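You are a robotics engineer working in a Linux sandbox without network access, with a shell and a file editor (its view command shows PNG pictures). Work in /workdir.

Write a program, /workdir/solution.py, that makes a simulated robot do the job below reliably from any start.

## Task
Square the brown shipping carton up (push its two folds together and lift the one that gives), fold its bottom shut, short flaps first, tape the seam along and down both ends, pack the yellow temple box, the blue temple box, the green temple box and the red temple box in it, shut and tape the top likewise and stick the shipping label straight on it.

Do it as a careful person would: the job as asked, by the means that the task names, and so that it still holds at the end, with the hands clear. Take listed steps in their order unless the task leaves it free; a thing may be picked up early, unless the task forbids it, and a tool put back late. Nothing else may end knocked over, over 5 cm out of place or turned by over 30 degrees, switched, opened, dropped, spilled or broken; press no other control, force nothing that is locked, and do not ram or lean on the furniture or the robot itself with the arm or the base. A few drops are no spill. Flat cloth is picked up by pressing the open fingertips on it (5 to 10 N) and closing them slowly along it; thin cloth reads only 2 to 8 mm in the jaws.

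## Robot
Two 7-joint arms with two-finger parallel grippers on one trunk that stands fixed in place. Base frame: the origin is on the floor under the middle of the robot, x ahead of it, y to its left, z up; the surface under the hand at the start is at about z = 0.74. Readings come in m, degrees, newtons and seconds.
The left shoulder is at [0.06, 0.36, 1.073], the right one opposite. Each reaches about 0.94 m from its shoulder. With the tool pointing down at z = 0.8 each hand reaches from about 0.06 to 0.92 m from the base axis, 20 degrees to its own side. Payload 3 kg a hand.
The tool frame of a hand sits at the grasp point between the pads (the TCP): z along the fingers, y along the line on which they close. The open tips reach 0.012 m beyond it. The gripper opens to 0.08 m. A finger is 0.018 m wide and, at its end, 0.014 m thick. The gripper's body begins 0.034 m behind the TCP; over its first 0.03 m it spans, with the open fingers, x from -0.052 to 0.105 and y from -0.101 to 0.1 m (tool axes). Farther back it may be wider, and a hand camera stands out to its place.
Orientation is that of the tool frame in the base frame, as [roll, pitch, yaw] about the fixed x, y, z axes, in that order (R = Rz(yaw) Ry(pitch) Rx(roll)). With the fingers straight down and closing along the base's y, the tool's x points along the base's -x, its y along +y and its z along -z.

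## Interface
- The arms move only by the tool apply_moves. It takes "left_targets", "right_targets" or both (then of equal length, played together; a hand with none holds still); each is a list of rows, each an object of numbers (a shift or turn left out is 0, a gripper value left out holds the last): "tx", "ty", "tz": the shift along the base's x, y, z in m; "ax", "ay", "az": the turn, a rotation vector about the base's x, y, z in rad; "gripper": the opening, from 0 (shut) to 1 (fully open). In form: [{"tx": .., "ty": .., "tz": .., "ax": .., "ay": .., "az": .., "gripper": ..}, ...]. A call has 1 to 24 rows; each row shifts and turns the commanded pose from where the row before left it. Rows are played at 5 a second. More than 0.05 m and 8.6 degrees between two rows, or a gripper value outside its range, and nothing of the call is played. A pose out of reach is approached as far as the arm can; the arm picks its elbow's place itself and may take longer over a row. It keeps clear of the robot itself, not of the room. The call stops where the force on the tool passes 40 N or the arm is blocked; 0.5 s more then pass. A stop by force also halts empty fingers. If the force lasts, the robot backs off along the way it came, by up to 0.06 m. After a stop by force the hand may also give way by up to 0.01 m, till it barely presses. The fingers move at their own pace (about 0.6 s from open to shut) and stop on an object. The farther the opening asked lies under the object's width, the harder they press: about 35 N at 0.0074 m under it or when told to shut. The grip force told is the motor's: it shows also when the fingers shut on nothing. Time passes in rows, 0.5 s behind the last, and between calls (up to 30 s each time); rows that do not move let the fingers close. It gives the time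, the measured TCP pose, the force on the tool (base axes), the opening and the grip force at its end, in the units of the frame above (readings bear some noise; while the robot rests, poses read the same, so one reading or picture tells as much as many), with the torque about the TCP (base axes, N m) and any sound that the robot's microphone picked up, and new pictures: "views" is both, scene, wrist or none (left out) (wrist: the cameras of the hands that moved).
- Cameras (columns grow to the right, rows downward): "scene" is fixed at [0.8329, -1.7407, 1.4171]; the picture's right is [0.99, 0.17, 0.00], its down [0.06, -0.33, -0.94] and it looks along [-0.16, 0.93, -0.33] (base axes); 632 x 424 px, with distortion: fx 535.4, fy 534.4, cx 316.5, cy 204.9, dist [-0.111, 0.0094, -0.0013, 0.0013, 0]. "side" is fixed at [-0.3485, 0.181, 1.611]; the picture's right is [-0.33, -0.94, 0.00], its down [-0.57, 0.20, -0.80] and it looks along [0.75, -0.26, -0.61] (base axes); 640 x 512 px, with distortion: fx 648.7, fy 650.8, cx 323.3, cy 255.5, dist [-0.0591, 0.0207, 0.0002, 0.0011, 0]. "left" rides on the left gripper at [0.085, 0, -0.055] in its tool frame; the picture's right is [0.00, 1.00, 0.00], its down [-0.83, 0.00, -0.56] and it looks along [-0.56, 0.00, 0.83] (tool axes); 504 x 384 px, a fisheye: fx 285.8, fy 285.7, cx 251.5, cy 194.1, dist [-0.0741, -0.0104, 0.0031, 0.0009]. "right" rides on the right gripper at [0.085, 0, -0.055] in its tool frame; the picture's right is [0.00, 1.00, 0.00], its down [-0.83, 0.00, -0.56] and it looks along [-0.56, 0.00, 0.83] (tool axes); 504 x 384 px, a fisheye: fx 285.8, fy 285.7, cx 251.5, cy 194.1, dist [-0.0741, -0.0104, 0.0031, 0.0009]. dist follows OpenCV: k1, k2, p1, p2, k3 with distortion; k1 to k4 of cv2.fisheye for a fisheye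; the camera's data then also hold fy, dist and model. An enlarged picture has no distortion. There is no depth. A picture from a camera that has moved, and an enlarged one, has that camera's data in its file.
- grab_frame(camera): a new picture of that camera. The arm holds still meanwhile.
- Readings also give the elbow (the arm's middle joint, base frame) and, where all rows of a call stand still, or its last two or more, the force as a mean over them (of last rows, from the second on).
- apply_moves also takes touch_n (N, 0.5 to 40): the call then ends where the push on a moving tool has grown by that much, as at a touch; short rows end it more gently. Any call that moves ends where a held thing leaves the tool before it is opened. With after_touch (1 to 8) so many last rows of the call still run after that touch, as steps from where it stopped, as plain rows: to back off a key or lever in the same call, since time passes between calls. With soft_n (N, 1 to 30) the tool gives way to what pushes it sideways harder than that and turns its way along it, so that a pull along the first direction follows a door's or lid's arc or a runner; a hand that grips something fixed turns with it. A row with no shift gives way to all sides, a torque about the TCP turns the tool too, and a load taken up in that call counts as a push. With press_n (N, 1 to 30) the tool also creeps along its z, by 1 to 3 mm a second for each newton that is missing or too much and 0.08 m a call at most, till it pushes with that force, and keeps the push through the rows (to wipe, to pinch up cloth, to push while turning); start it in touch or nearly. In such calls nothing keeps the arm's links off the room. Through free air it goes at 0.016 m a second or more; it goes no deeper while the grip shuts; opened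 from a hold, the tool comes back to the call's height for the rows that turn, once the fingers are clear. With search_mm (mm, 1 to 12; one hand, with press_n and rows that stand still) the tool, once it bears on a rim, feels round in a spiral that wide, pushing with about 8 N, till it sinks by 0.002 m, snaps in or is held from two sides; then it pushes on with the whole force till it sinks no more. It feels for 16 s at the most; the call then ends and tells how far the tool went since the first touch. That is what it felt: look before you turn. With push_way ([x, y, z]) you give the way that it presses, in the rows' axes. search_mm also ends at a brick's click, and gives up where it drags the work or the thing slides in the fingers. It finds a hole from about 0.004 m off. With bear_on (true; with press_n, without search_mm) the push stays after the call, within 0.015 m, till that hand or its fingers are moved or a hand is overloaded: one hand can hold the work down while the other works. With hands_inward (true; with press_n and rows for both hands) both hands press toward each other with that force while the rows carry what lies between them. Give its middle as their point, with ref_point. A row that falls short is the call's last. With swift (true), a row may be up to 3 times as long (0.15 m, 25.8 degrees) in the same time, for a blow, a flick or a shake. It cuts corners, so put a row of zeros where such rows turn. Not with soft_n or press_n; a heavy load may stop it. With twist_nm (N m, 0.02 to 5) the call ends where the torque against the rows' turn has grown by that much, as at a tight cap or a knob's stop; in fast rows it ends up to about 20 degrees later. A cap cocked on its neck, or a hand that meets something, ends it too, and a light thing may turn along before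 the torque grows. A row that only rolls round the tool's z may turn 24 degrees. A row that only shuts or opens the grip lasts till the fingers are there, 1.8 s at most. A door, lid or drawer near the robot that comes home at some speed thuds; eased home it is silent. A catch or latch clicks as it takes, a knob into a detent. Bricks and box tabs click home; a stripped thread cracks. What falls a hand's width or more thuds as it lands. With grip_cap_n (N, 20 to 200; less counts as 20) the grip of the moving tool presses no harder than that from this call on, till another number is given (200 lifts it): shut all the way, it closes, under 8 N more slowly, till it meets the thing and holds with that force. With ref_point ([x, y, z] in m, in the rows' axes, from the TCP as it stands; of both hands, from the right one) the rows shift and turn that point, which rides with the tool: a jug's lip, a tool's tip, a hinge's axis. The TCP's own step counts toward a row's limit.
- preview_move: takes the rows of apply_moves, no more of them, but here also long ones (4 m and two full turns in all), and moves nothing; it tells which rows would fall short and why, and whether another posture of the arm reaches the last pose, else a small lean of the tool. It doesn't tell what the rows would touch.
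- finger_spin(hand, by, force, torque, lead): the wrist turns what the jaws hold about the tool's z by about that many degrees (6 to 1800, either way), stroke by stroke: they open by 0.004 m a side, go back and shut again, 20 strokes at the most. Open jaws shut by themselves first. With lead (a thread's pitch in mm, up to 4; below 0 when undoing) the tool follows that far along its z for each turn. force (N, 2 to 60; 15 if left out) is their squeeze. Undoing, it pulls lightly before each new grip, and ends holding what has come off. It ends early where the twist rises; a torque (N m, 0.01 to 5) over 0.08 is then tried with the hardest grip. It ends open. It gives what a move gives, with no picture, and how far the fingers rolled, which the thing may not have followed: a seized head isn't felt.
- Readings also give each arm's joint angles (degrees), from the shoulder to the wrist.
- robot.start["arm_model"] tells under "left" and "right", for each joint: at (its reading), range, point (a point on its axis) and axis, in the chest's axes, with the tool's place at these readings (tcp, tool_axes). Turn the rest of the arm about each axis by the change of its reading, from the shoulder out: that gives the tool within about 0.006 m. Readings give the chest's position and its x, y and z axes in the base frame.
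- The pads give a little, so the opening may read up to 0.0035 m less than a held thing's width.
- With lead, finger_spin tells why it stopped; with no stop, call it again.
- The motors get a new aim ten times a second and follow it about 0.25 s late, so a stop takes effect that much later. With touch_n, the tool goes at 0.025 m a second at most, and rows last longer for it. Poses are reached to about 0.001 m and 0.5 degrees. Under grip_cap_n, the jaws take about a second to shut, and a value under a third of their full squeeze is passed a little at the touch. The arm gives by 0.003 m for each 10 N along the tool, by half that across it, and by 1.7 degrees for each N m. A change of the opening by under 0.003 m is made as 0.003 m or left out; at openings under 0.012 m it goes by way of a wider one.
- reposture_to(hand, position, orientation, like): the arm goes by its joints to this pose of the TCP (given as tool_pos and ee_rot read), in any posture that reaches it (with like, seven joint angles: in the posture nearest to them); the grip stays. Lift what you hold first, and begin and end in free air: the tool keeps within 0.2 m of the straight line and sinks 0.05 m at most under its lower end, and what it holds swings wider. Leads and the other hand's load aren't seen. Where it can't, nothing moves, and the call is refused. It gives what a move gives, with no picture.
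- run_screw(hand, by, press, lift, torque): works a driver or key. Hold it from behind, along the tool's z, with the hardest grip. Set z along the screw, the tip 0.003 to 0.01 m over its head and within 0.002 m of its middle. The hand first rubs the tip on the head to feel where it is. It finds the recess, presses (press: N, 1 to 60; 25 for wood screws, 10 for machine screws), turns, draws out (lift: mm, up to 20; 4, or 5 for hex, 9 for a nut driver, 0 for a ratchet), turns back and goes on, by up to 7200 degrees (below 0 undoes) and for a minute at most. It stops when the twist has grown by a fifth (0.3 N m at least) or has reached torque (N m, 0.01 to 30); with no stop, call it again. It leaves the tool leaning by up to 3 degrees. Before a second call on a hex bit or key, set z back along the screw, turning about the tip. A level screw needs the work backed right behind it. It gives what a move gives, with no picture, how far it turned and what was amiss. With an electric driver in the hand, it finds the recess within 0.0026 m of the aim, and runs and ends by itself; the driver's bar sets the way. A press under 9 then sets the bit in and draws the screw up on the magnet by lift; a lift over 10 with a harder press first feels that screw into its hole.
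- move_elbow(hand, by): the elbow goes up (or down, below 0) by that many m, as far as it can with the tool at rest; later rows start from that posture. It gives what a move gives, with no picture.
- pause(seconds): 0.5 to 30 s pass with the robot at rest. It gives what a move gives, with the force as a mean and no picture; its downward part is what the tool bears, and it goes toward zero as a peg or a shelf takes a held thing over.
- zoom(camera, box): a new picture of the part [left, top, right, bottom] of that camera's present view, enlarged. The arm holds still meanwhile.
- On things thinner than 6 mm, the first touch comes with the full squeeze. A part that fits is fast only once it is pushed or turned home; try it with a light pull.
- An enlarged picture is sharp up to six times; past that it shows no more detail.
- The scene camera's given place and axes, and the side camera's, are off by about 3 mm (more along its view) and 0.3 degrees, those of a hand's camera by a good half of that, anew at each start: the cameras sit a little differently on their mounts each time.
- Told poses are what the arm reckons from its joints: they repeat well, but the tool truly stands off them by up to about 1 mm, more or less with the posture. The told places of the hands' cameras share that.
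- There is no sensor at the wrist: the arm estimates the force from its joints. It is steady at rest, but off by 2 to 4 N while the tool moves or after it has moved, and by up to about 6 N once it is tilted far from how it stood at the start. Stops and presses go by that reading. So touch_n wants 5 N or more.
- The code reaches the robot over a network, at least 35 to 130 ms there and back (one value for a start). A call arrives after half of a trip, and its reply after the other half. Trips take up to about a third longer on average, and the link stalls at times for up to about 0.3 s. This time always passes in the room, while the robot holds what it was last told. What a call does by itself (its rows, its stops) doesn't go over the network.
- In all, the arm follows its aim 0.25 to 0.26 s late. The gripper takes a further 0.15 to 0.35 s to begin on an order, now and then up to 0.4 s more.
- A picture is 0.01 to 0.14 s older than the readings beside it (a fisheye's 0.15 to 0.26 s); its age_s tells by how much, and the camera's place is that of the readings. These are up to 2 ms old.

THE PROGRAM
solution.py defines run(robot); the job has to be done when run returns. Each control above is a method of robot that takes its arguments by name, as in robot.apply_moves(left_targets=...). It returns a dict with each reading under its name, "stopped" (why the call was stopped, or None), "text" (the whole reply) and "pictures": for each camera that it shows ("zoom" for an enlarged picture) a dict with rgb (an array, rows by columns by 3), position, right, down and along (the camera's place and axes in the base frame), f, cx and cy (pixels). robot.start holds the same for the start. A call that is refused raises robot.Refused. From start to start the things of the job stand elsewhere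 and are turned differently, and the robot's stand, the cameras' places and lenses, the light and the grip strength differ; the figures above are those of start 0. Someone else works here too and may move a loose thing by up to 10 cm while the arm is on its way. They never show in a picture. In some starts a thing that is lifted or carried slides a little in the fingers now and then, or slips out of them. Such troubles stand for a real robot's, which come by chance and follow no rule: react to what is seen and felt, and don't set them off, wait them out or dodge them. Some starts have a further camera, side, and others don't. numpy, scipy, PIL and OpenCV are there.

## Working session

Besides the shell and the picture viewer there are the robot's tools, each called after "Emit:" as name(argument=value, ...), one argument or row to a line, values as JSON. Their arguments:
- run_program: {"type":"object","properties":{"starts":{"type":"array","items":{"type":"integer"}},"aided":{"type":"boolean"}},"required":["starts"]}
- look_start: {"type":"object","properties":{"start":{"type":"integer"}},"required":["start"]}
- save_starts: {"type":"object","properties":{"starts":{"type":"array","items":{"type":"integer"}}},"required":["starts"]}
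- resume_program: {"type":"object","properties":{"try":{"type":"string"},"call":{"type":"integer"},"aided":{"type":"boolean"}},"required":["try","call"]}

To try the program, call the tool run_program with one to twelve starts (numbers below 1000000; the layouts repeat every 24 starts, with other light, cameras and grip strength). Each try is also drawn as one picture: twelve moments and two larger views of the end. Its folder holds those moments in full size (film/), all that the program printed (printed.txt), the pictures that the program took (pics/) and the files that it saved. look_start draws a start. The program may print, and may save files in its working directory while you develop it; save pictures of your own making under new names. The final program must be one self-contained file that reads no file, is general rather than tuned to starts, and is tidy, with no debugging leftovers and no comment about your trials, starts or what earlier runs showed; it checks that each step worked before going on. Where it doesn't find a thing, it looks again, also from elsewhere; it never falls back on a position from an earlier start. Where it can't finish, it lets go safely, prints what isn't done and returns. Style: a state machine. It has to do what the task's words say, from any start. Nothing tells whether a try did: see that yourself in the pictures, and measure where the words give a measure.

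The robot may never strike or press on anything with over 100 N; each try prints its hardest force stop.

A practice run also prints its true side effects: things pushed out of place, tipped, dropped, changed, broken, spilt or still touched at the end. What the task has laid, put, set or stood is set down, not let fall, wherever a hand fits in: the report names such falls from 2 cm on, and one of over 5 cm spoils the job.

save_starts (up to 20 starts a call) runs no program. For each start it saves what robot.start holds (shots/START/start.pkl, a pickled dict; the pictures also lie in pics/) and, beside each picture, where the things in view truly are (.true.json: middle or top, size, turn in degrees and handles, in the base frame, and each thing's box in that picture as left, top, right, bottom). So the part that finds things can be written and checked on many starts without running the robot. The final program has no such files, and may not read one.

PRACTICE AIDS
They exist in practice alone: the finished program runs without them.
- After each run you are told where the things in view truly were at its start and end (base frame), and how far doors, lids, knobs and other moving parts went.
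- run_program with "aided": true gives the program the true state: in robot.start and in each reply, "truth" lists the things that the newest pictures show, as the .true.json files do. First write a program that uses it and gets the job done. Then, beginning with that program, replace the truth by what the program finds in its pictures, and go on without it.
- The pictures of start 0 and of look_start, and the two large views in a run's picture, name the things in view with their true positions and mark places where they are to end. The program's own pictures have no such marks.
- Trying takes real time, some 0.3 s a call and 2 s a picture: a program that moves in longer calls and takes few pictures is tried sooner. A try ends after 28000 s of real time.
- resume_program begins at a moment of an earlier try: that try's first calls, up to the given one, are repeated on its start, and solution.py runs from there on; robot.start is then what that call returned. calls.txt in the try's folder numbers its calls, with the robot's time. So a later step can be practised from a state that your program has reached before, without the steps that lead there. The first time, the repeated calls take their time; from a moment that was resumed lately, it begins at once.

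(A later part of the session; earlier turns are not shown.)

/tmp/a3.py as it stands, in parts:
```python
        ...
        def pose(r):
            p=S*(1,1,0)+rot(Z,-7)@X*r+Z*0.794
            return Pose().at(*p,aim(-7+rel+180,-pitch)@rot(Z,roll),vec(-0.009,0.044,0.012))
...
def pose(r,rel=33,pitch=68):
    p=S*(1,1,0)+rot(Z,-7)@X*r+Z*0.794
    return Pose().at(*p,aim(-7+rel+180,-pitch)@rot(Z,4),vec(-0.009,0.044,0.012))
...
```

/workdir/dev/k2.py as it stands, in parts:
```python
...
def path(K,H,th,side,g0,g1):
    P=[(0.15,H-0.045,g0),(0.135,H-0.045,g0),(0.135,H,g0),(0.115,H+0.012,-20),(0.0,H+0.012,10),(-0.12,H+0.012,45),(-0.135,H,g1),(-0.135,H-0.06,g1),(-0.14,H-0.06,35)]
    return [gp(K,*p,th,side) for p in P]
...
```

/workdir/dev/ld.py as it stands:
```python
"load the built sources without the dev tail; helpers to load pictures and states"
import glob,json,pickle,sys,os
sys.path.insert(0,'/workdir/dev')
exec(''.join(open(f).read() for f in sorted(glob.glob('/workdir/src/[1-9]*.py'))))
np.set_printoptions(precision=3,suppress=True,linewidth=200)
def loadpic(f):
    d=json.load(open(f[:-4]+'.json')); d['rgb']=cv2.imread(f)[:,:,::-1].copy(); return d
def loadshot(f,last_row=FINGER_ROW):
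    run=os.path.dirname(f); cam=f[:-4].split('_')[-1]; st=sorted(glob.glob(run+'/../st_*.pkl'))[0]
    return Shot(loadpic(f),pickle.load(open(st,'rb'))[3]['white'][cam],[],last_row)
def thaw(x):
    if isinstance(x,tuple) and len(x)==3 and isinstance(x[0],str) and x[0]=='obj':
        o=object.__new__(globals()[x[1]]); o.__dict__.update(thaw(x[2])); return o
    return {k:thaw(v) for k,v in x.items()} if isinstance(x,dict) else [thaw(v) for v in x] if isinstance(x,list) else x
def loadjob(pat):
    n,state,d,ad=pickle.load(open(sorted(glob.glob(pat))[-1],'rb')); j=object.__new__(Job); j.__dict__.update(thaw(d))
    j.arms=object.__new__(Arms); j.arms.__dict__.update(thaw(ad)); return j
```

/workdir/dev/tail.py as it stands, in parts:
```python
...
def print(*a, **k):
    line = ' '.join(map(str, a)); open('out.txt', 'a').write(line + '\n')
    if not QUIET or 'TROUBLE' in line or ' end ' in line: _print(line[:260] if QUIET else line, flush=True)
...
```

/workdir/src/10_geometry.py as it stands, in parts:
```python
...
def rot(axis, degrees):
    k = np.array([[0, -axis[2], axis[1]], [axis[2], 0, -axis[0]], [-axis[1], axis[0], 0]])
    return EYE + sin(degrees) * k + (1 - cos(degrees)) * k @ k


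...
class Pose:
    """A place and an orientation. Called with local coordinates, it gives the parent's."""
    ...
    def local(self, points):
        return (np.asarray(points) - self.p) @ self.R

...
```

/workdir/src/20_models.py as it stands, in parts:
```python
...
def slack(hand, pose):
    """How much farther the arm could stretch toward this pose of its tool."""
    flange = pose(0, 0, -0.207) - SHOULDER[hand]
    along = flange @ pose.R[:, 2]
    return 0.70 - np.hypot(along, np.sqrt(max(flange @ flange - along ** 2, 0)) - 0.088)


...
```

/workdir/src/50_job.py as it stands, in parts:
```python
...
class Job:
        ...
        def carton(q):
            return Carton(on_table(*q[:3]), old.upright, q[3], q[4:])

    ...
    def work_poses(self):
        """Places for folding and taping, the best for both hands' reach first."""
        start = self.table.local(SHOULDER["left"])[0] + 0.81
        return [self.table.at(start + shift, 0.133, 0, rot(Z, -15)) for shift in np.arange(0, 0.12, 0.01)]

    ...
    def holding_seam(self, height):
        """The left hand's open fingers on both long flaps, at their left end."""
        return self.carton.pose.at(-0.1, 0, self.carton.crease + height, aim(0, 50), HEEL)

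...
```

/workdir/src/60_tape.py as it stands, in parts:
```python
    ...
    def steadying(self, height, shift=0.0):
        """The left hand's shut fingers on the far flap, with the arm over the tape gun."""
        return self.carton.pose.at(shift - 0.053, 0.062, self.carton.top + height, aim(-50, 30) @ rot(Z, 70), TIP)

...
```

Emit:
run_program(
  starts=[30,175,179],
  aided=true,
)

```text
start 30: the program ran to its end; ended at 529 s after 260 calls; force stops 0; side effects: ship gun is still touched; picture: runs/096_start30/film.png
truly, at the start (base frame, m): yellow temple box middle [0.541, -0.151, 0.757], turned 47.0 degrees; brown shipping carton inside top [0.629, -0.294, 0.828], turned -45.0 degrees; blue temple box middle [0.46, -0.143, 0.757], turned -134.0 degrees; green temple box middle [0.645, -0.045, 0.757], turned 23.0 degrees; red temple box middle [0.536, 0.006, 0.757], turned 40.0 degrees; shipping label middle [0.689, 0.113, 0.815], turned -43.0 degrees; brown shipping carton left bottom flap middle [0.572, -0.3, 0.749], turned to 0.0 degrees (shut 90.0, open 0.0); brown shipping carton front bottom flap middle [0.594, -0.328, 0.742], turned to 0.0 degrees (shut 90.0, open 0.0); brown shipping carton left wall middle [0.637, -0.237, 0.749], turned to 2.0 degrees (shut 90.0, open 0.0); brown shipping carton left top flap middle [0.701, -0.174, 0.749], turned to 0.0 degrees (shut 90.0, open 0.0); label feeder middle [0.706, 0.133, 0.777], turned -43.0 degrees; brown shipping carton front top flap middle [0.728, -0.196, 0.742], turned to 0.0 degrees (shut 90.0, open 0.0); brown shipping carton back bottom flap middle [0.714, -0.449, 0.752], turned to 0.0 degrees (shut 90.0, open 0.0); brown shipping carton back wall middle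 [0.78, -0.383, 0.752], turned to 178.0 degrees (shut 90.0, open 0.0); brown shipping carton right bottom flap middle [0.741, -0.471, 0.745], turned to -0.0 degrees (shut 90.0, open 0.0); brown shipping carton right wall middle [0.805, -0.409, 0.745], turned to 2.0 degrees (shut 90.0, open 0.0)
truly, at the end (base frame, m): brown shipping carton middle [0.6, -0.327, 0.876], turned -59.0 degrees; yellow temple box middle [0.54, -0.151, 0.757], turned 48.0 degrees; brown shipping carton inside top [0.674, -0.282, 0.921], turned -59.0 degrees; blue temple box middle [0.46, -0.143, 0.757], turned -134.0 degrees; green temple box middle [0.645, -0.045, 0.757], turned 23.0 degrees; red temple box middle [0.536, 0.006, 0.757], turned 40.0 degrees; shipping label middle [0.689, 0.113, 0.815], turned -43.0 degrees; red tape gun middle [0.516, -0.196, 1.13], turned -77.0 degrees; brown shipping carton left bottom flap middle [0.633, -0.217, 0.923], turned to 90.0 degrees (shut 90.0, open 0.0); brown shipping carton left wall middle [0.611, -0.179, 0.876], turned to 88.7 degrees (shut 90.0, open 0.0); brown shipping carton front bottom flap middle [0.637, -0.305, 0.927], turned to 90.3 degrees (shut 90.0, open 0.0); brown shipping carton back bottom flap middle [0.713, -0.262, 0.927], turned to 90.3 degrees (shut 90.0, open 0.0); brown shipping carton right bottom flap middle [0.717, -0.35, 0.923], turned to 90.0 degrees (shut 90.0, open 0.0); brown shipping carton left top flap middle [0.611, -0.179, 0.787], turned to -0.7 degrees (shut 90.0, open 0.0); brown shipping carton back wall middle [0.75, -0.24, 0.876], turned to 91.3 degrees (shut 90.0, open 0.0); brown shipping carton front top flap middle [0.601, -0.327, 0.783], turned to 1.4 degrees (shut 90.0, open 0.0)
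truly, parts that move: brown shipping carton left bottom flap turns from 90 (shut) to 0 (open) degrees: 0 at the start, -0.4 to 130.7 on the way, 90 at the end; brown shipping carton front bottom flap turns from 90 (shut) to 0 (open) degrees: 0 at the start, -1.4 to 90.3 on the way, 90.3 at the end; brown shipping carton left wall turns from 90 (shut) to 0 (open) degrees: 2 at the start, 2 to 131.6 on the way, 88.7 at the end; brown shipping carton left top flap turns from 90 (shut) to 0 (open) degrees: 0 at the start, -1 to 0 on the way, -0.7 at the end; brown shipping carton front top flap turns from 90 (shut) to 0 (open) degrees: 0 at the start, -1.6 to 3.9 on the way, 1.4 at the end; brown shipping carton back bottom flap turns from 90 (shut) to 0 (open) degrees: 0 at the start, -5.7 to 90.3 on the way, 90.3 at the end; brown shipping carton back wall turns from 90 (shut) to 0 (open) degrees: 178 at the start, 48.4 to 178 on the way, 91.3 at the end; brown shipping carton right bottom flap turns from 90 (shut) to 0 (open) degrees: -0 at the start, -0.2 to 130.1 on the way, 90 at the end
87 TROUBLE shift_gun the tape gun is out of reach ['shift_gun:1213', 'require:777']
139 TROUBLE tape_right_end the roller finds no firm board ['tape_right_end:1348', 'lt:2143']
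251 TROUBLE tape_left_end a pose is out of reach ['tape_left_end:1383', 'move:710']
252 TROUBLE recover_taping a pose is out of reach ['recover_taping:1459', 'move:710']
253 TROUBLE recover_taping a pose is out of reach ['recover_taping:1459', 'move:710']
257 end None real=700 ['tape its bottom', 'pack the boxes', 'fold its top', 'tape its top', 'put the tape gun back', 'stick the label on straight'] {'take_gun': 6}

start 175: the program ran to its end; ended at 1033 s after 503 calls; force stops 0; side effects: none; picture: runs/096_start175/film.png
truly, at the start (base frame, m): brown shipping carton middle [0.645, -0.168, 0.742], turned -45.0 degrees; yellow temple box middle [0.457, -0.094, 0.757], turned 47.0 degrees; brown shipping carton inside top [0.613, -0.2, 0.828], turned -45.0 degrees; blue temple box middle [0.4, -0.018, 0.757], turned -88.0 degrees; green temple box middle [0.564, 0.012, 0.757], turned 46.0 degrees; red temple box middle [0.507, 0.068, 0.757], turned 43.0 degrees; shipping label middle [0.634, 0.139, 0.815], turned -45.0 degrees; brown shipping carton left bottom flap middle [0.556, -0.207, 0.749], turned to 0.0 degrees (shut 90.0, open 0.0); brown shipping carton front bottom flap middle [0.578, -0.235, 0.742], turned to 0.0 degrees (shut 90.0, open 0.0); label feeder middle [0.653, 0.158, 0.777], turned -45.0 degrees; brown shipping carton left wall middle [0.62, -0.144, 0.749], turned to 2.0 degrees (shut 90.0, open 0.0); brown shipping carton left top flap middle [0.684, -0.08, 0.749], turned to 0.0 degrees (shut 90.0, open 0.0); brown shipping carton back bottom flap middle [0.699, -0.355, 0.752], turned to 0.0 degrees (shut 90.0, open 0.0); brown shipping carton front top flap middle [0.711, -0.102, 0.742], turned to 0.0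 degrees (shut 90.0, open 0.0); brown shipping carton back wall middle [0.765, -0.289, 0.752], turned to 178.0 degrees (shut 90.0, open 0.0); brown shipping carton right bottom flap middle [0.726, -0.377, 0.745], turned to -0.0 degrees (shut 90.0, open 0.0)
truly, at the end (base frame, m): brown shipping carton middle [0.699, -0.178, 0.792], turned -60.0 degrees; yellow temple box middle [0.585, -0.133, 0.764], turned 32.0 degrees; brown shipping carton inside top [0.623, -0.221, 0.748], turned -60.0 degrees; blue temple box middle [0.679, -0.291, 0.764], turned -152.0 degrees; green temple box middle [0.61, -0.167, 0.764], turned -148.0 degrees; red temple box middle [0.644, -0.226, 0.762], turned 30.0 degrees; shipping label middle [0.672, -0.219, 0.846], turned 30.0 degrees; brown shipping carton back top flap middle [0.589, -0.249, 0.843], turned to 90.0 degrees (shut 90.0, open 0.0); brown shipping carton right top flap middle [0.663, -0.293, 0.839], turned to 89.9 degrees (shut 90.0, open 0.0); brown shipping carton back wall middle [0.551, -0.27, 0.792], turned to 92.3 degrees (shut 90.0, open 0.0); brown shipping carton right wall middle [0.686, -0.33, 0.792], turned to 87.7 degrees (shut 90.0, open 0.0); brown shipping carton front top flap middle [0.661, -0.2, 0.843], turned to 90.2 degrees (shut 90.0, open 0.0)
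truly, parts that move: brown shipping carton left bottom flap turns from 90 (shut) to 0 (open) degrees: 0 at the start, -0.1 to 130.6 on the way, 89.7 at the end; brown shipping carton front bottom flap turns from 90 (shut) to 0 (open) degrees: 0 at the start, -1.5 to 90.3 on the way, 90 at the end; brown shipping carton left wall turns from 90 (shut) to 0 (open) degrees: 2 at the start, 2 to 132.6 on the way, 87.7 at the end; brown shipping carton left top flap turns from 90 (shut) to 0 (open) degrees: 0 at the start, -0.5 to 131.5 on the way, 89.9 at the end; brown shipping carton back bottom flap turns from 90 (shut) to 0 (open) degrees: 0 at the start, -5 to 90.3 on the way, 90 at the end; brown shipping carton front top flap turns from 90 (shut) to 0 (open) degrees: 0 at the start, -3.9 to 90.3 on the way, 90.2 at the end; brown shipping carton back wall turns from 90 (shut) to 0 (open) degrees: 178 at the start, 47.4 to 178 on the way, 92.3 at the end; brown shipping carton right bottom flap turns from 90 (shut) to 0 (open) degrees: -0 at the start, -0.3 to 131.4 on the way, 89.7 at the end
503 end None real=1263 [] {'take_gun': 3, 'pick_box': 4}

start 179: the program ran to its end; ended at 1073 s after 523 calls; force stops 0; side effects: none; picture: runs/096_start179/film.png
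truly, at the start (base frame, m): brown shipping carton middle [0.6, -0.248, 0.742], turned -35.0 degrees; yellow temple box middle [0.459, -0.131, 0.757], turned 36.0 degrees; brown shipping carton inside top [0.574, -0.285, 0.828], turned -35.0 degrees; blue temple box middle [0.405, -0.039, 0.757], turned 21.0 degrees; green temple box middle [0.549, 0.019, 0.757], turned 18.0 degrees; red temple box middle [0.708, -0.022, 0.757], turned -27.0 degrees; shipping label middle [0.628, 0.159, 0.815], turned -59.0 degrees; brown shipping carton left bottom flap middle [0.519, -0.301, 0.749], turned to 0.0 degrees (shut 90.0, open 0.0); brown shipping carton front bottom flap middle [0.546, -0.325, 0.742], turned to 0.0 degrees (shut 90.0, open 0.0); brown shipping carton left wall middle [0.571, -0.228, 0.749], turned to 2.0 degrees (shut 90.0, open 0.0); brown shipping carton back bottom flap middle [0.684, -0.423, 0.752], turned to 0.0 degrees (shut 90.0, open 0.0); brown shipping carton back wall middle [0.739, -0.347, 0.752], turned to 178.0 degrees (shut 90.0, open 0.0); brown shipping carton left top flap middle [0.623, -0.155, 0.749], turned to 0.0 degrees (shut 90.0, open 0.0); brown shipping carton right bottom flap middle [0.715, -0.44, 0.745], turned to -0.0 degrees (shut 90.0, open 0.0); brown shipping carton front top flap middle [0.654, -0.172, 0.742], turned to 0.0 degrees (shut 90.0, open 0.0); brown shipping carton right wall middle [0.767, -0.367, 0.745], turned to 2.0 degrees (shut 90.0, open 0.0)
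truly, at the end (base frame, m): brown shipping carton middle [0.677, -0.199, 0.792], turned -54.0 degrees; yellow temple box middle [0.562, -0.163, 0.764], turned 38.0 degrees; brown shipping carton inside top [0.607, -0.25, 0.748], turned -54.0 degrees; blue temple box middle [0.676, -0.322, 0.764], turned 35.0 degrees; green temple box middle [0.588, -0.197, 0.764], turned 38.0 degrees; red temple box middle [0.631, -0.256, 0.762], turned 38.0 degrees; shipping label middle [0.652, -0.241, 0.845], turned 36.0 degrees; brown shipping carton back top flap middle [0.575, -0.28, 0.843], turned to 90.0 degrees (shut 90.0, open 0.0); brown shipping carton right top flap middle [0.653, -0.317, 0.839], turned to 89.9 degrees (shut 90.0, open 0.0); brown shipping carton back wall middle [0.54, -0.306, 0.792], turned to 92.0 degrees (shut 90.0, open 0.0); brown shipping carton right wall middle [0.68, -0.351, 0.792], turned to 88.0 degrees (shut 90.0, open 0.0); brown shipping carton front top flap middle [0.642, -0.225, 0.843], turned to 90.1 degrees (shut 90.0, open 0.0); brown shipping carton left top flap middle [0.563, -0.188, 0.839], turned to 89.9 degrees (shut 90.0, open 0.0); brown shipping carton back bottom flap middle [0.575, -0.28, 0.742], turned to 90.0 degrees (shut 90.0, open 0.0); brown shipping carton right bottom flap middle [0.653, -0.317, 0.745], turned to 89.7 degrees (shut 90.0, open 0.0)
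truly, parts that move: brown shipping carton left bottom flap turns from 90 (shut) to 0 (open) degrees: 0 at the start, -0.5 to 133.5 on the way, 89.7 at the end; brown shipping carton front bottom flap turns from 90 (shut) to 0 (open) degrees: 0 at the start, -1.3 to 90.3 on the way, 90 at the end; brown shipping carton left wall turns from 90 (shut) to 0 (open) degrees: 2 at the start, 2 to 132 on the way, 88 at the end; brown shipping carton back bottom flap turns from 90 (shut) to 0 (open) degrees: 0 at the start, -4 to 90.3 on the way, 90 at the end; brown shipping carton back wall turns from 90 (shut) to 0 (open) degrees: 178 at the start, 48 to 178 on the way, 92 at the end; brown shipping carton left top flap turns from 90 (shut) to 0 (open) degrees: 0 at the start, -0.3 to 131.5 on the way, 89.9 at the end; brown shipping carton right bottom flap turns from 90 (shut) to 0 (open) degrees: -0 at the start, -0.1 to 132 on the way, 89.7 at the end; brown shipping carton front top flap turns from 90 (shut) to 0 (open) degrees: 0 at the start, -2.1 to 90.3 on the way, 90.1 at the end
523 end None real=1327 [] {'take_gun': 3, 'pick_box': 5, 'shift_box': 1}
```

```bash
cd /workdir; cat runs/096_start30/out.txt | cut -c1-200
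```

```text
0 survey t=0 real=0
3 open_tube t=2 real=10
  6 lying d[2 1] sh2 s0.98 err[-3 0] 0.2 Lw2 
  19 lying d[-1 -1] sh21 s0.96 err[0 0] 0.4 Lw22 
19 stand_up t=39 real=46
  35 see d[4 -6] y-45.5 sh39 fl[-0 0 0 3] s0.80 err[2 -1] 0.5 Lw39 
35 square t=70 real=78
  49 see d[-2 1] y-59.0 sh87 fl[-1 -0 1 2] s0.71 err[2 0] 0.0 Lw88 
49 fold_short_flaps t=103 real=117
  61 see d[28 0] y-58.9 sh89 fl[-1 67 1 2] s0.74 err[3 -2] -0.1 Lw89 Rb67 
  71 see d[-28 6] y-55.9 sh88 fl[-2 68 0 69] s0.73 err[2 -1] -0.1 Lb67 Lw88 Rb67 
71 fold_long_flaps t=156 real=174
  85 see d[-5 0] y-53.8 sh88 fl[90 90 90 90] s0.69 err[1 1] -0.2 Kb90 Kt4 Fb90 Lb90 Lw88 Rb90 
85 find_gun_home t=189 real=214
  87 gun y54 moved[-1 2 0] slack-152 s0.88 
87 take_gun t=193 real=221
87 shift_gun t=193 real=221
87 TROUBLE shift_gun the tape gun is out of reach ['shift_gun:1213', 'require:777']
  87  Kb90 Kt4 Fb90 Lb90 Lw88 Rb90  l[-97 3 203] F[1 -4 16] w48 e9 r[305 18 280] F[-1 -0 0] w80 e3
87 recover_taping t=193 real=224
88 look_again_for_gun t=199 real=231
  91 see d[1 1] y-54.3 sh88 fl[90 90 90 90] s0.68 err[2 0] 0.3 Kb90 Kt4 Fb90 Lb90 Lw88 Rb90 
  93 gun y54 moved[-1 2 0] slack-151 s0.88 
93 take_gun t=210 real=248
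93 shift_gun t=210 real=248
  93-100 tow 2 from[921 -607 802] to[899 -639 802] slack-17
  102 gun y52 moved[11 -38 0] slack-141 s0.84 
102 take_gun t=231 real=277
102 shift_gun t=231 real=277
  102-109 tow 4 from[947 -474 809] to[881 -450 809] slack-16
  111 gun y51 moved[-44 -62 0] slack-80 s0.83 
111 take_gun t=252 real=303
111 shift_gun t=252 real=303
  117 gun y18 moved[-81 -63 0] slack16 s0.77 
117 take_gun t=264 real=322
  123 inhand d[3 0 0] piv-0.0 s0.49 w21.8 grip38 err h[-0 -1 -0] c[-0 -1 -1]
123 bring_gun t=276 real=340
127 tape_right_end t=286 real=355
    129 free lag-0.1 F0.3 cant0
  130 inhand d[3 0 -0] piv0.0 s0.54 w21.8 grip39 err h[1 0 -0] c[1 -0 0]
    139 bear 172 lag0.7 F3.3 d18.4
  131-139 lay 154..126 depth18.4 w21.8 q[-59 73 63 73 20 50 -44] cart[-22 -1] 0.3 
139 TROUBLE tape_right_end the roller finds no firm board ['tape_right_end:1348', 'lt:2143']
  139  Kb83 Kt2 Fb84 Lb90 Lw88 Rb90  l[-97 4 210] F[3 -0 7] w48 e7 r[289 -11 222] F[3 -4 -5] w22 e1
139 recover_taping t=300 real=377
140 return_gun t=302 real=380
144 lay_gun_down t=310 real=394
  145 inhand d[3 0 0] piv-0.0 s0.47 w21.8 grip39 err h[0 0 0] c[-0 -0 -0]
150 look_again_for_gun t=318 real=407
  153 see d[-20 -1] y-54.7 sh88 fl[90 90 90 90] s0.67 err[2 -0] 0.7 Kb83 Kt2 Fb84 Lb90 Lw88 Rb90 
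153 recover_folding t=324 real=416
  159 see d[1 -1] y-54.7 sh88 fl[55 87 53 89] s0.86 err[1 1] 0.7 Kb53 Fb53 Lb89 Lw88 Rb89 
  159 see d[-0 0] y-54.6 sh88 fl[55 87 53 89] s0.86 err[1 0] 0.6 Kb53 Fb53 Lb89 Lw88 Rb89 
159 fold_short_flaps t=335 real=436
161 bring_back t=348 real=442
  164 see d[0 0] y-54.5 sh88 fl[55 87 53 88] s0.89 err[0 0] 0.5 Kb53 Fb53 Lb89 Lw88 Rb89 
  177 carried gap-7 skew-2.0 N15.0 F[-1 -88 22] lag1 n177
  184 see d[-0 -2] y-59.7 sh89 fl[54 87 53 88] s0.92 err[1 0] 0.7 Kb52 Fb52 Lb88 Lw89 Rb88 
184 fold_short_flaps t=384 real=485
186 fold_long_flaps t=392 real=492
  200 see d[1 3] y-58.5 sh89 fl[90 90 90 90] s0.72 err[0 -1] 0.5 Kb90 Kt4 Fb90 Lb90 Lw89 Rb90 
200 find_gun_home t=423 real=533
  202 gun y18 moved[-79 -61 0] slack13 s0.84 
202 take_gun t=428 real=540
  208 inhand d[2 -0 -0] piv-0.0 s0.51 w21.8 grip39 err h[0 -0 -1] c[-1 -1 -1]
208 bring_gun t=439 real=559
212 tape_right_end t=450 real=576
    214 free lag0.2 F-1.2 cant0
  215 inhand d[3 0 0] piv-0.0 s0.60 w21.8 grip38 err h[1 -0 -1] c[0 -1 -1]
    217 bear 172 lag3.5 F4.9 d1.1
    218 bear 162 lag3.2 F5.0 d1.1
    219 bear 154 lag3.2 F4.1 d1.1
    220 bear 140 lag3.0 F3.4 d1.1
  216-221 lay 154..126 depth1.1 w21.8 q[-60 74 63 66 22 56 -36] cart[-1 -1] 0.5 rrr
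223 tape_seam t=466 real=604
  223-225 lay 100..100 depth2.5 w21.8 q[-72 58 72 96 20 34 -47] cart[-1 -1] 0.5 r
  225-227 lay 75..75 depth2.5 w21.8 q[-76 51 78 108 19 24 -52] cart[-1 -1] 0.5 r
  231-232 lay 60..60 depth2.5 w21.8 q[-81 74 89 112 -47 23 -8] cart[-1 -1] 0.5 r
  233-234 lay 45..45 depth2.5 w21.8 q[-82 75 91 116 -66 22 3] cart[-1 -1] 0.5 
  235-236 lay 30..30 depth2.5 w21.8 q[-83 74 93 120 -81 23 13] cart[-1 -1] 0.5 r
  236-237 lay 15..15 depth2.5 w21.8 q[-83 71 92 122 -86 21 18] cart[-1 -1] 0.5 r
  237-239 lay -10..-10 depth2.5 w21.8 q[-83 68 93 125 -93 21 27] cart[-1 -1] 0.5 r
  242-249 lay -114..-114 depth2.5 w21.8 q[-81 59 102 135 -118 31 55] cart[-3 -3] -0.5 rrrrr
249 tape_left_end t=513 real=680
251 TROUBLE tape_left_end a pose is out of reach ['tape_left_end:1383', 'move:710']
  251  Kb90 Fb90 Lb90 Lw89 Rb90  l[-91 67 328] F[3 -1 1] w0 e0 r[-293 -2 268] F[-1 -2 -4] w22 e2
251 recover_taping t=519 real=688
252 TROUBLE recover_taping a pose is out of reach ['recover_taping:1459', 'move:710']
  252  Kb90 Fb90 Lb90 Lw89 Rb90  l[-92 66 334] F[2 -3 0] w0 e0 r[-293 -2 268] F[-1 -2 -5] w22 e0
252 recover_taping t=520 real=689
253 TROUBLE recover_taping a pose is out of reach ['recover_taping:1459', 'move:710']
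  253  Kb90 Fb90 Lb90 Lw89 Rb90  l[-94 65 341] F[3 1 -0] w0 e0 r[-293 -2 268] F[-2 -2 -5] w22 e0
253 give_up t=520 real=690
257 end None real=700 ['tape its bottom', 'pack the boxes', 'fold its top', 'tape its top', 'put the tape gun back', 'stick the label on straight'] {'take_gun': 6}
```

```bash
cd /workdir; grep -E "^(24[0-2]|249|25[0-3]) " runs/096_start30/log.txt | cut -c1-420; cat > /tmp/b4.py <<'EOF'
import sys; sys.path.insert(0,'/workdir/dev')
from ins import *
T=Pose((0,0,.74),rot(Z,-45))
rows={}
for f in sorted(glob.glob('runs/0[7-9]*/st_*_tape_left_end.pkl')):
    s=int(f.split('start')[1].split('/')[0]); j=loadjob(f)
    w=j.work_poses()[0]; off=w.local(j.carton.pose.p)
    rows.setdefault(s%24,[]).append((s,'U' if j.carton.upright else 'd',round(float(j.table.local(j.carton.pose.p)[0]-j.table.local(w.p)[0])*1000),round(j.carton.pose.yaw),round(slack('left',j.steadying(0.07))*1000),round(slack('left',j.steadying(-0.006))*1000),round(slack('left',j.holding_seam(-0.008))*1000),round(T.local(j.table.p)[1],2)))
for k,v in sorted(rows.items()): print(k,v[-2:])
EOF
python3 /tmp/b4.py
```

```text
240 apply_moves t=495.6 l[612 -177 975] F[1 -3 2] w47.7 q[47 34 2 95 83 8 -91]    | Kb90 Kt4 Fb90 Lb90 Lw89 Rb90  cart[-1 -2] -0.5
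241 apply_moves t=499.5 l[642 -96 1219] F[1 -2 1] w0.0 q[32 34 -2 54 30 86 -149]    | Kb90 Kt4 Fb90 Lb90 Lw89 Rb90  cart[-1 -2] -0.5
242 reposture_to t=501.1 l[642 -96 1220] F[2 -2 -2] w0.0 q[17 35 24 54 15 84 -143]    | Kb90 Fb90 Lb90 Lw89 Rb90  cart[-1 -2] -0.5
249 apply_moves t=513.4 r[611 -183 1131] F[-1 -3 9] w21.8 q[-81 59 102 135 -118 31 55] rip   | Kb90 Fb90 Lb90 Lw89 Rb90  cart[-3 -3] -0.5
250 apply_moves t=516.6 r[522 -32 1009] F[-3 -0 -6] w21.8 q[-29 18 77 144 -135 76 62]    | Kb90 Fb90 Lb90 Lw89 Rb90  cart[-2 -3] -0.5
251 apply_moves t=518.8 l[687 -169 1068] F[0 -3 1] w0.0 q[26 60 22 32 9 80 -143]   left hand out of reach, approached as far as the arm can: row 8 (row 8: the arm is stretched; short by 0.02 m and 0.0 degrees) | Kb90 Fb90 Lb90 Lw89 Rb90  cart[-2 -3] -0.5
252 apply_moves t=519.5 l[686 -169 1074] F[-1 -3 0] w0.0 q[28 64 23 24 8 84 -142]   left hand out of reach, approached as far as the arm can: row 1 (row 1: the arm is stretched; short by 0.007 m and 0.0 degrees) | Kb90 Fb90 Lb90 Lw89 Rb90  cart[-2 -3] -0.5
253 apply_moves t=520.3 l[684 -168 1081] F[3 -2 -0] w0.0 q[27 62 23 28 8 83 -142]   left hand out of reach, approached as far as the arm can: row 1 (row 1: the arm is stretched; short by 0.007 m and 0.0 degrees) | Kb90 Fb90 Lb90 Lw89 Rb90  cart[-2 -3] -0.5
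0 [(120, 'U', 2, -60, 46, 44, 176, np.float64(0.1)), (144, 'd', 4, -54, 57, 64, 196, np.float64(0.1))]
1 [(145, 'd', 41, -60, 8, 14, 154, np.float64(0.05)), (145, 'U', 0, -59, 58, 55, 175, np.float64(0.05))]
2 [(122, 'd', -6, -55, 53, 61, 206, np.float64(0.15)), (122, 'U', 1, -62, 34, 33, 177, np.float64(0.15))]
3 [(123, 'd', -4, -55, 53, 61, 205, np.float64(0.15)), (123, 'U', 0, -62, 37, 35, 179, np.float64(0.15))]
4 [(124, 'd', 7, -54, 54, 62, 193, np.float64(0.1)), (124, 'U', 1, -61, 45, 43, 177, np.float64(0.1))]
5 [(125, 'd', 2, -53, 56, 63, 199, np.float64(0.14)), (125, 'U', 4, -59, 42, 40, 176, np.float64(0.14))]
6 [(30, 'd', 80, -58, -39, -32, 119, np.float64(0.15))]
7 [(175, 'd', 4, -53, 50, 57, 198, np.float64(0.15)), (175, 'U', 4, -60, 38, 36, 176, np.float64(0.15))]
8 [(152, 'd', 31, -54, 29, 36, 170, np.float64(0.1)), (152, 'U', -2, -60, 53, 51, 181, np.float64(0.1))]
9 [(129, 'd', -3, -53, 65, 73, 204, np.float64(0.1)), (129, 'U', 5, -60, 44, 42, 174, np.float64(0.1))]
10 [(154, 'd', -5, -55, 53, 60, 205, np.float64(0.15)), (154, 'U', 2, -59, 41, 39, 178, np.float64(0.15))]
11 [(179, 'd', 7, -52, 48, 55, 186, np.float64(0.12)), (179, 'U', 2, -54, 56, 54, 173, np.float64(0.12))]
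12 [(156, 'd', 7, -54, 45, 52, 194, np.float64(0.15)), (156, 'U', 5, -60, 38, 36, 175, np.float64(0.15))]
13 [(133, 'd', 10, -55, 53, 60, 186, np.float64(0.05)), (133, 'U', 4, -61, 49, 46, 171, np.float64(0.05))]
15 [(159, 'd', -11, -52, 66, 73, 213, np.float64(0.15)), (159, 'U', 2, -59, 42, 40, 178, np.float64(0.15))]
16 [(160, 'd', -1, -54, 53, 60, 202, np.float64(0.15)), (160, 'U', 1, -59, 42, 41, 179, np.float64(0.15))]
18 [(162, 'd', -1, -55, 49, 57, 201, np.float64(0.15)), (162, 'U', 4, -59, 41, 39, 177, np.float64(0.15))]
19 [(139, 'd', 5, -54, 47, 54, 196, np.float64(0.15)), (139, 'U', 3, -61, 34, 32, 175, np.float64(0.15))]
20 [(68, 'U', 3, -62, 42, 40, 176, np.float64(0.1)), (164, 'd', -1, -52, 67, 74, 202, np.float64(0.1))]
21 [(141, 'd', 10, -54, 40, 47, 190, np.float64(0.15))]
22 [(166, 'd', 1, -53, 52, 59, 200, np.float64(0.14)), (166, 'U', 2, -59, 44, 42, 179, np.float64(0.14))]
23 [(143, 'd', 5, -54, 56, 63, 195, np.float64(0.1)), (143, 'U', 4, -60, 45, 43, 175, np.float64(0.1))]
```

```bash
cd /workdir; grep -E "^(8[0-9]|9[0-3]|12[4-9]|13[0-9]) " runs/096_start30/log.txt | cut -c1-200 | sed 's/apply_moves//'; grep -h -A0 "see d" runs/08[0-9]*/out.txt | grep -E "fl\[-?[0-9] 6[0-9] -?[0-9] -?[0-9]\]" | awk '{print $3,$4}' | tr '\n' ' ' | cut -c1-900
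```

```text
80  t=181.9 r[703 -313 941] F[-6 1 11] w0.0 q[-4 25 9 104 -5 51 -27]    | Kb90 Kt2 Fb90 Lb90 Lw88 Rb90  cart[-3 0] 1.9
81  t=184.0 l[624 -192 971] F[0 -1 1] w47.7 q[35 39 18 94 58 -2 -71]    | Kb90 Fb90 Ft-2 Lb90 Lw88 Rb90  cart[-3 2] 1.9
82  t=185.8 l[624 -192 943] F[-3 -2 15] w47.7 q[29 44 26 92 59 -7 -77]    | Kb90 Fb90 Ft-2 Lb90 Lw88 Rb90  cart[-3 2] 1.9
83  t=186.8 r[703 -312 986] F[-1 -1 -1] w0.0 q[-4 22 10 102 -4 56 -27]    | Kb90 Fb90 Ft-2 Lb90 Lw88 Rb90  cart[-3 2] 1.9
84  t=188.7 r[625 -364 1133] F[-2 -0 2] w0.0 q[-12 -7 8 122 17 50 -47]    | Kb90 Kt4 Fb90 Lb90 Lw88 Rb90  cart[-3 2] 1.9
85 grab_frame t=None     | Kb90 Kt4 Fb90 Lb90 Lw88 Rb90  cart[-3 2] 1.9
86  t=193.4 r[874 -508 1020] F[-1 1 0] w79.9 q[-10 46 -2 63 4 51 -8]    | Kb90 Kt4 Fb90 Lb90 Lw88 Rb90  cart[-2 1] -0.2
87 grab_frame t=None     | Kb90 Kt4 Fb90 Lb90 Lw88 Rb90  cart[-2 1] -0.2
88  t=199.3 r[883 -520 1126] F[0 -0 -0] w79.9 q[-11 58 -2 27 4 76 -7]   right hand out of reach, approached as far as the arm can: row 7 (row 7: the arm is stretched; short by 0.009 m and 0
89 reposture_to t=202.9 r[500 -500 1120] F[-1 -1 1] w79.9 q[-18 -17 1 130 0 67 -38]    | Kb90 Kt4 Fb90 Lb90 Lw88 Rb90  cart[-2 1] -0.2
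90  t=204.7 r[626 -361 1134] F[-1 1 2] w79.9 q[-8 -7 5 122 17 51 -48]    | Kb90 Kt4 Fb90 Lb90 Lw88 Rb90  cart[-2 1] -0.2
91 grab_frame t=None     | Kb90 Kt4 Fb90 Lb90 Lw88 Rb90  cart[-2 1] -0.2
92  t=209.5 r[876 -505 1022] F[-1 1 -0] w79.9 q[-8 46 -5 62 7 51 -8]    | Kb90 Kt4 Fb90 Lb90 Lw88 Rb90  cart[-2 0] 0.3
93 grab_frame t=None     | Kb90 Kt4 Fb90 Lb90 Lw88 Rb90  cart[-2 0] 0.3
124 reposture_to t=278.9 r[805 -515 1020] F[-2 1 -4] w21.8 q[16 45 -48 79 64 69 89]    | Kb83 Kt2 Fb84 Lb90 Lw88 Rb90  cart[-5 1] 1.3
125 reposture_to t=281.3 r[756 -515 1071] F[-2 -1 -3] w21.8 q[-27 30 10 79 25 72 83]    | Kb83 Kt2 Fb84 Lb90 Lw88 Rb90  cart[-5 1] 1.3
126 reposture_to t=283.0 r[756 -515 1071] F[-2 -1 -2] w21.8 q[-30 50 23 47 8 100 62]    | Kb83 Kt2 Fb84 Lb90 Lw88 Rb90  cart[-5 1] 1.3
127 reposture_to t=286.0 r[869 -554 1056] F[-3 -2 -7] w21.8 q[-49 73 61 47 21 67 -30]    | Kb83 Kt2 Fb84 Lb90 Lw88 Rb90  cart[-5 1] 1.3
128  t=287.8 r[863 -545 962] F[-3 -2 -6] w21.8 q[-52 78 61 56 18 59 -41]    | Kb83 Kt2 Fb84 Lb90 Lw88 Rb90  cart[-5 1] 1.3
129  t=288.9 r[855 -534 962] F[-2 -2 -5] w21.8 q[-55 76 62 63 19 55 -42]    | Kb83 Kt2 Fb84 Lb90 Lw88 Rb90  cart[-5 1] 1.3
130 grab_frame t=None     | Kb83 Kt2 Fb84 Lb90 Lw88 Rb90  cart[-5 1] 1.3
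131  t=291.7 r[851 -529 962] F[-2 -2 -7] w21.8 q[-56 75 62 66 19 54 -42]    | Kb83 Kt2 Fb84 Lb90 Lw88 Rb90  cart[-5 1] 1.3
132  t=292.6 r[849 -527 962] F[-2 -3 -7] w21.8 q[-57 75 62 67 19 53 -42]    | Kb83 Kt2 Fb84 Lb90 Lw88 Rb90  cart[-5 1] 1.3
133  t=293.6 r[848 -525 961] F[-2 -5 -5] w21.8 q[-57 74 62 68 20 53 -43]    | Kb83 Fb84 Lb90 Lw88 Rb90  cart[-7 0] 1.3
134  t=294.6 r[847 -523 961] F[-2 -4 -4] w21.8 q[-57 74 62 68 20 52 -43]    | Kb84 Fb84 Lb90 Lw88 Rb90  cart[-9 0] 1.3
135  t=295.5 r[845 -522 962] F[-2 -6 -4] w21.8 q[-58 74 62 69 20 52 -43]    | Kb84 Fb85 Lb90 Lw88 Rb90  cart[-12 0] 0.3
136  t=296.5 r[844 -520 962] F[-1 -8 -4] w21.8 q[-58 74 62 70 20 51 -43]    | Kb83 Fb84 Lb90 Lw88 Rb90  cart[-15 -0] 0.3
137  t=297.6 r[843 -518 962] F[-1 -6 -5] w21.8 q[-58 73 63 71 20 51 -43]    | Kb83 Fb84 Lb90 Lw88 Rb90  cart[-17 -0] 0.3
138  t=298.6 r[841 -516 962] F[-1 -5 -5] w21.8 q[-59 73 63 72 20 50 -44]    | Kb83 Fb84 Lb90 Lw88 Rb90  cart[-20 -1] 0.3
139  t=299.5 r[840 -514 962] F[-1 -5 -5] w21.8 q[-59 73 63 73 20 50 -44]    | Kb83 Kt2 Fb84 Lb90 Lw88 Rb90  cart[-22 -1] 0.3
d[26 -3] d[25 -5] d[27 -3] d[31 -1] d[28 1] d[29 1] d[29 -1] d[27 1] d[26 -3] d[27 -1] d[27 1] d[29 0] d[28 -2] d[29 0] d[29 1] d[29 0] d[27 0] d[31 2] d[2 -0] d[26 -2] d[29 1] 
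```

```bash
cd /workdir; grep -E "^(9[3-9]|10[0-9]|11[0-9]) " runs/096_start30/log.txt | cut -c1-190 | sed 's/apply_moves//'; grep -E "^(8[7-9]|9[0-9]|10[0-4]) " runs/095_start30/log.txt | cut -c1-190 | sed 's/apply_moves//'
```

```text
93 grab_frame t=None     | Kb90 Kt4 Fb90 Lb90 Lw88 Rb90  cart[-2 0] 0.3
94  t=211.7 r[876 -505 1022] F[-1 0 -1] w79.9 q[-8 46 -5 62 7 51 -8]    | Kb90 Kt4 Fb90 Lb90 Lw88 Rb90  cart[-2 0] 0.3
95 reposture_to t=214.7 r[901 -602 932] F[-4 -0 1] w79.9 q[-16 58 -5 63 97 38 74]    | Kb90 Kt4 Fb90 Lb90 Lw88 Rb90  cart[-2 0] 0.3
96  t=217.4 r[921 -608 810] F[-2 -1 -1] w79.9 q[-17 86 -6 32 94 37 79]    | Kb90 Kt4 Fb90 Lb90 Lw88 Rb90  cart[-2 0] 0.3
97  t=220.5 r[920 -607 796] F[-3 -4 4] w79.9 q[-25 93 24 24 59 31 84]  stopped in row 9 (right hand): the force on the tool changed by as much as was asked; the commanded pose now
98  t=221.8 r[900 -639 797] F[-1 0 1] w79.9 q[-36 86 39 43 52 24 77]    | Kb86 Fb87 Lb90 Lw88 Rb90  cart[-1 -3] 0.3
99  t=224.8 r[892 -637 946] F[-3 -3 -2] w79.9 q[-43 64 38 64 55 20 83]    | Kb86 Kt2 Fb87 Lb90 Lw88 Rb90  cart[-1 -3] 0.3
100 reposture_to t=228.5 r[500 -500 1120] F[-1 1 -1] w79.9 q[-18 -17 1 129 0 67 -38]    | Kb86 Kt2 Fb87 Lb90 Lw88 Rb90  cart[-1 -3] 0.3
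101  t=231.3 r[876 -505 1021] F[-1 2 2] w79.9 q[-11 46 1 62 2 52 -6]    | Kb87 Kt2 Fb87 Lb90 Lw88 Rb90  cart[-1 -3] 0.3
102 grab_frame t=None     | Kb87 Kt2 Fb87 Lb90 Lw88 Rb90  cart[-1 -3] 0.3
103  t=233.1 r[876 -505 1022] F[-2 2 0] w79.9 q[-11 46 1 62 2 52 -6]    | Kb87 Kt2 Fb87 Lb90 Lw88 Rb90  cart[-1 -3] 0.3
104 reposture_to t=236.1 r[922 -470 940] F[-3 -2 1] w79.9 q[4 59 -24 63 90 42 91]    | Kb87 Kt2 Fb87 Lb90 Lw88 Rb90  cart[-1 -3] 0.3
105  t=238.8 r[947 -474 817] F[-3 -0 0] w79.9 q[-3 85 -22 32 88 40 98]    | Kb86 Kt2 Fb87 Lb90 Lw88 Rb90  cart[-1 -3] 0.3
106  t=240.6 r[948 -474 812] F[-2 0 0] w79.9 q[-4 88 -22 28 87 39 100]  stopped in row 6 (right hand): the force on the tool changed by as much as was asked; the commanded pose no
107  t=243.0 r[880 -450 812] F[-2 -1 3] w79.9 q[0 62 -13 71 99 36 72]    | Kb83 Fb84 Lb90 Lw88 Rb90  cart[-3 -3] 0.3
108  t=245.8 r[880 -450 962] F[-2 -1 -1] w79.9 q[4 46 -18 79 88 38 85]    | Kb83 Kt2 Fb84 Lb90 Lw88 Rb90  cart[-3 -3] 0.3
109 reposture_to t=249.4 r[500 -500 1120] F[-1 2 2] w79.9 q[-16 -17 -2 130 -1 67 -37]    | Kb83 Kt2 Fb84 Lb90 Lw88 Rb90  cart[-3 -3] 0.3
110  t=252.2 r[864 -543 1022] F[-0 0 2] w79.9 q[-13 45 -0 64 4 51 -10]    | Kb84 Kt2 Fb85 Lb90 Lw88 Rb90  cart[-3 -3] 0.3
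111 grab_frame t=None     | Kb84 Kt2 Fb85 Lb90 Lw88 Rb90  cart[-3 -3] 0.3
112  t=255.7 r[874 -626 842] F[-1 1 0] w79.9 q[-34 66 23 65 14 20 -53]    | Kb84 Kt2 Fb85 Lb90 Lw88 Rb90  cart[-3 -3] 0.3
113  t=258.0 r[874 -626 773] F[-2 0 -2] w79.9 q[-32 76 24 57 13 18 -55]    | Kb84 Kt2 Fb85 Lb90 Lw88 Rb90  cart[-3 -3] 0.3
114  t=260.8 r[784 -543 774] F[-2 -1 -0] w79.9 q[-41 60 32 98 16 -5 -59]    | Kb84 Kt2 Fb84 Lb90 Lw88 Rb90  cart[-5 1] 1.3
115  t=262.5 r[766 -555 844] F[-1 1 2] w79.9 q[-46 49 34 106 17 -1 -58]    | Kb84 Kt2 Fb84 Lb90 Lw88 Rb90  cart[-5 1] 1.3
116  t=264.4 r[807 -522 1023] F[-1 0 1] w79.9 q[-11 31 -2 87 6 42 -11]    | Kb84 Kt2 Fb84 Lb90 Lw88 Rb90  cart[-5 1] 1.3
117 grab_frame t=None     | Kb84 Kt2 Fb84 Lb90 Lw88 Rb90  cart[-5 1] 1.3
118 reposture_to t=268.9 r[873 -540 863] F[1 0 0] w79.9 q[13 68 -47 64 78 51 112]    | Kb83 Kt2 Fb84 Lb90 Lw88 Rb90  cart[-5 1] 1.3
119 grab_frame t=None     | Kb83 Kt2 Fb84 Lb90 Lw88 Rb90  cart[-5 1] 1.3
87  t=191.8 r[875 -508 1020] F[-1 2 4] w79.9 q[-10 46 -1 62 3 51 -7]    | Kb90 Kt5 Fb90 Lb90 Lw88 Rb90  
88 reposture_to t=194.9 r[902 -597 932] F[-3 -2 -0] w79.9 q[-16 59 -6 62 96 38 74]    | Kb90 Kt5 Fb90 Lb90 Lw88 Rb90  
89  t=197.6 r[923 -603 809] F[-2 -1 0] w79.9 q[-17 86 -6 30 93 37 81]    | Kb90 Kt5 Fb90 Lb90 Lw88 Rb90  
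90  t=200.3 r[921 -602 794] F[-4 -4 4] w79.9 q[-17 91 -7 26 94 36 82]   right hand out of reach, approached as far as the arm can: row 10 (row 10: joint 2 at its end (1 is at the 
91  t=201.7 r[899 -633 795] F[-2 -0 2] w79.9 q[-20 80 -3 42 98 36 71]    | Kb90 Kt5 Fb90 Lb90 Lw88 Rb90  
92  t=204.5 r[892 -631 945] F[-3 -0 -1] w79.9 q[-20 57 -2 63 94 36 75]    | Kb90 Kt5 Fb90 Lb90 Lw88 Rb90  
93 reposture_to t=207.9 r[500 -499 1120] F[-0 1 -0] w79.9 q[-15 -17 -2 130 -1 67 -37]    | Kb90 Kt5 Fb90 Lb90 Lw88 Rb90  
94  t=211.0 r[876 -504 1021] F[-2 -0 -1] w79.9 q[-10 46 0 62 2 51 -6]    | Kb90 Kt5 Fb90 Lb90 Lw88 Rb90  
95 grab_frame t=None     | Kb90 Kt5 Fb90 Lb90 Lw88 Rb90  
96  t=212.8 r[876 -504 1021] F[-2 1 -1] w79.9 q[-10 46 0 62 2 51 -6]    | Kb90 Kt5 Fb90 Lb90 Lw88 Rb90  
97 reposture_to t=216.0 r[923 -468 939] F[-2 -1 1] w79.9 q[4 59 -24 63 90 42 91]    | Kb90 Kt5 Fb90 Lb90 Lw88 Rb90  
98  t=218.6 r[947 -472 816] F[-2 -2 0] w79.9 q[-3 84 -21 33 88 39 97]    | Kb90 Kt5 Fb90 Lb90 Lw88 Rb90  
99  t=220.4 r[948 -472 812] F[-3 -2 4] w79.9 q[-4 87 -21 30 88 39 98]  stopped in row 6 (right hand): the force on the tool changed by as much as was asked; the commanded pose now
100  t=222.7 r[879 -449 813] F[-4 -2 0] w79.9 q[0 61 -12 71 99 36 72]    | Kb87 Kt4 Fb88 Lb90 Lw88 Rb90  
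101  t=225.6 r[880 -449 962] F[-2 -1 0] w79.9 q[4 46 -18 80 88 38 85]    | Kb87 Kt2 Fb88 Lb90 Lw88 Rb90  
102 reposture_to t=229.3 r[500 -500 1120] F[2 4 1] w79.9 q[-15 -17 -2 130 -1 67 -37]    | Kb87 Kt2 Fb88 Lb90 Lw88 Rb90  
103  t=232.0 r[864 -542 1021] F[1 2 2] w79.9 q[-13 45 0 65 3 50 -10]    | Kb87 Kt2 Fb88 Lb90 Lw88 Rb90  
104 grab_frame t=None     | Kb87 Kt2 Fb88 Lb90 Lw88 Rb90  
```

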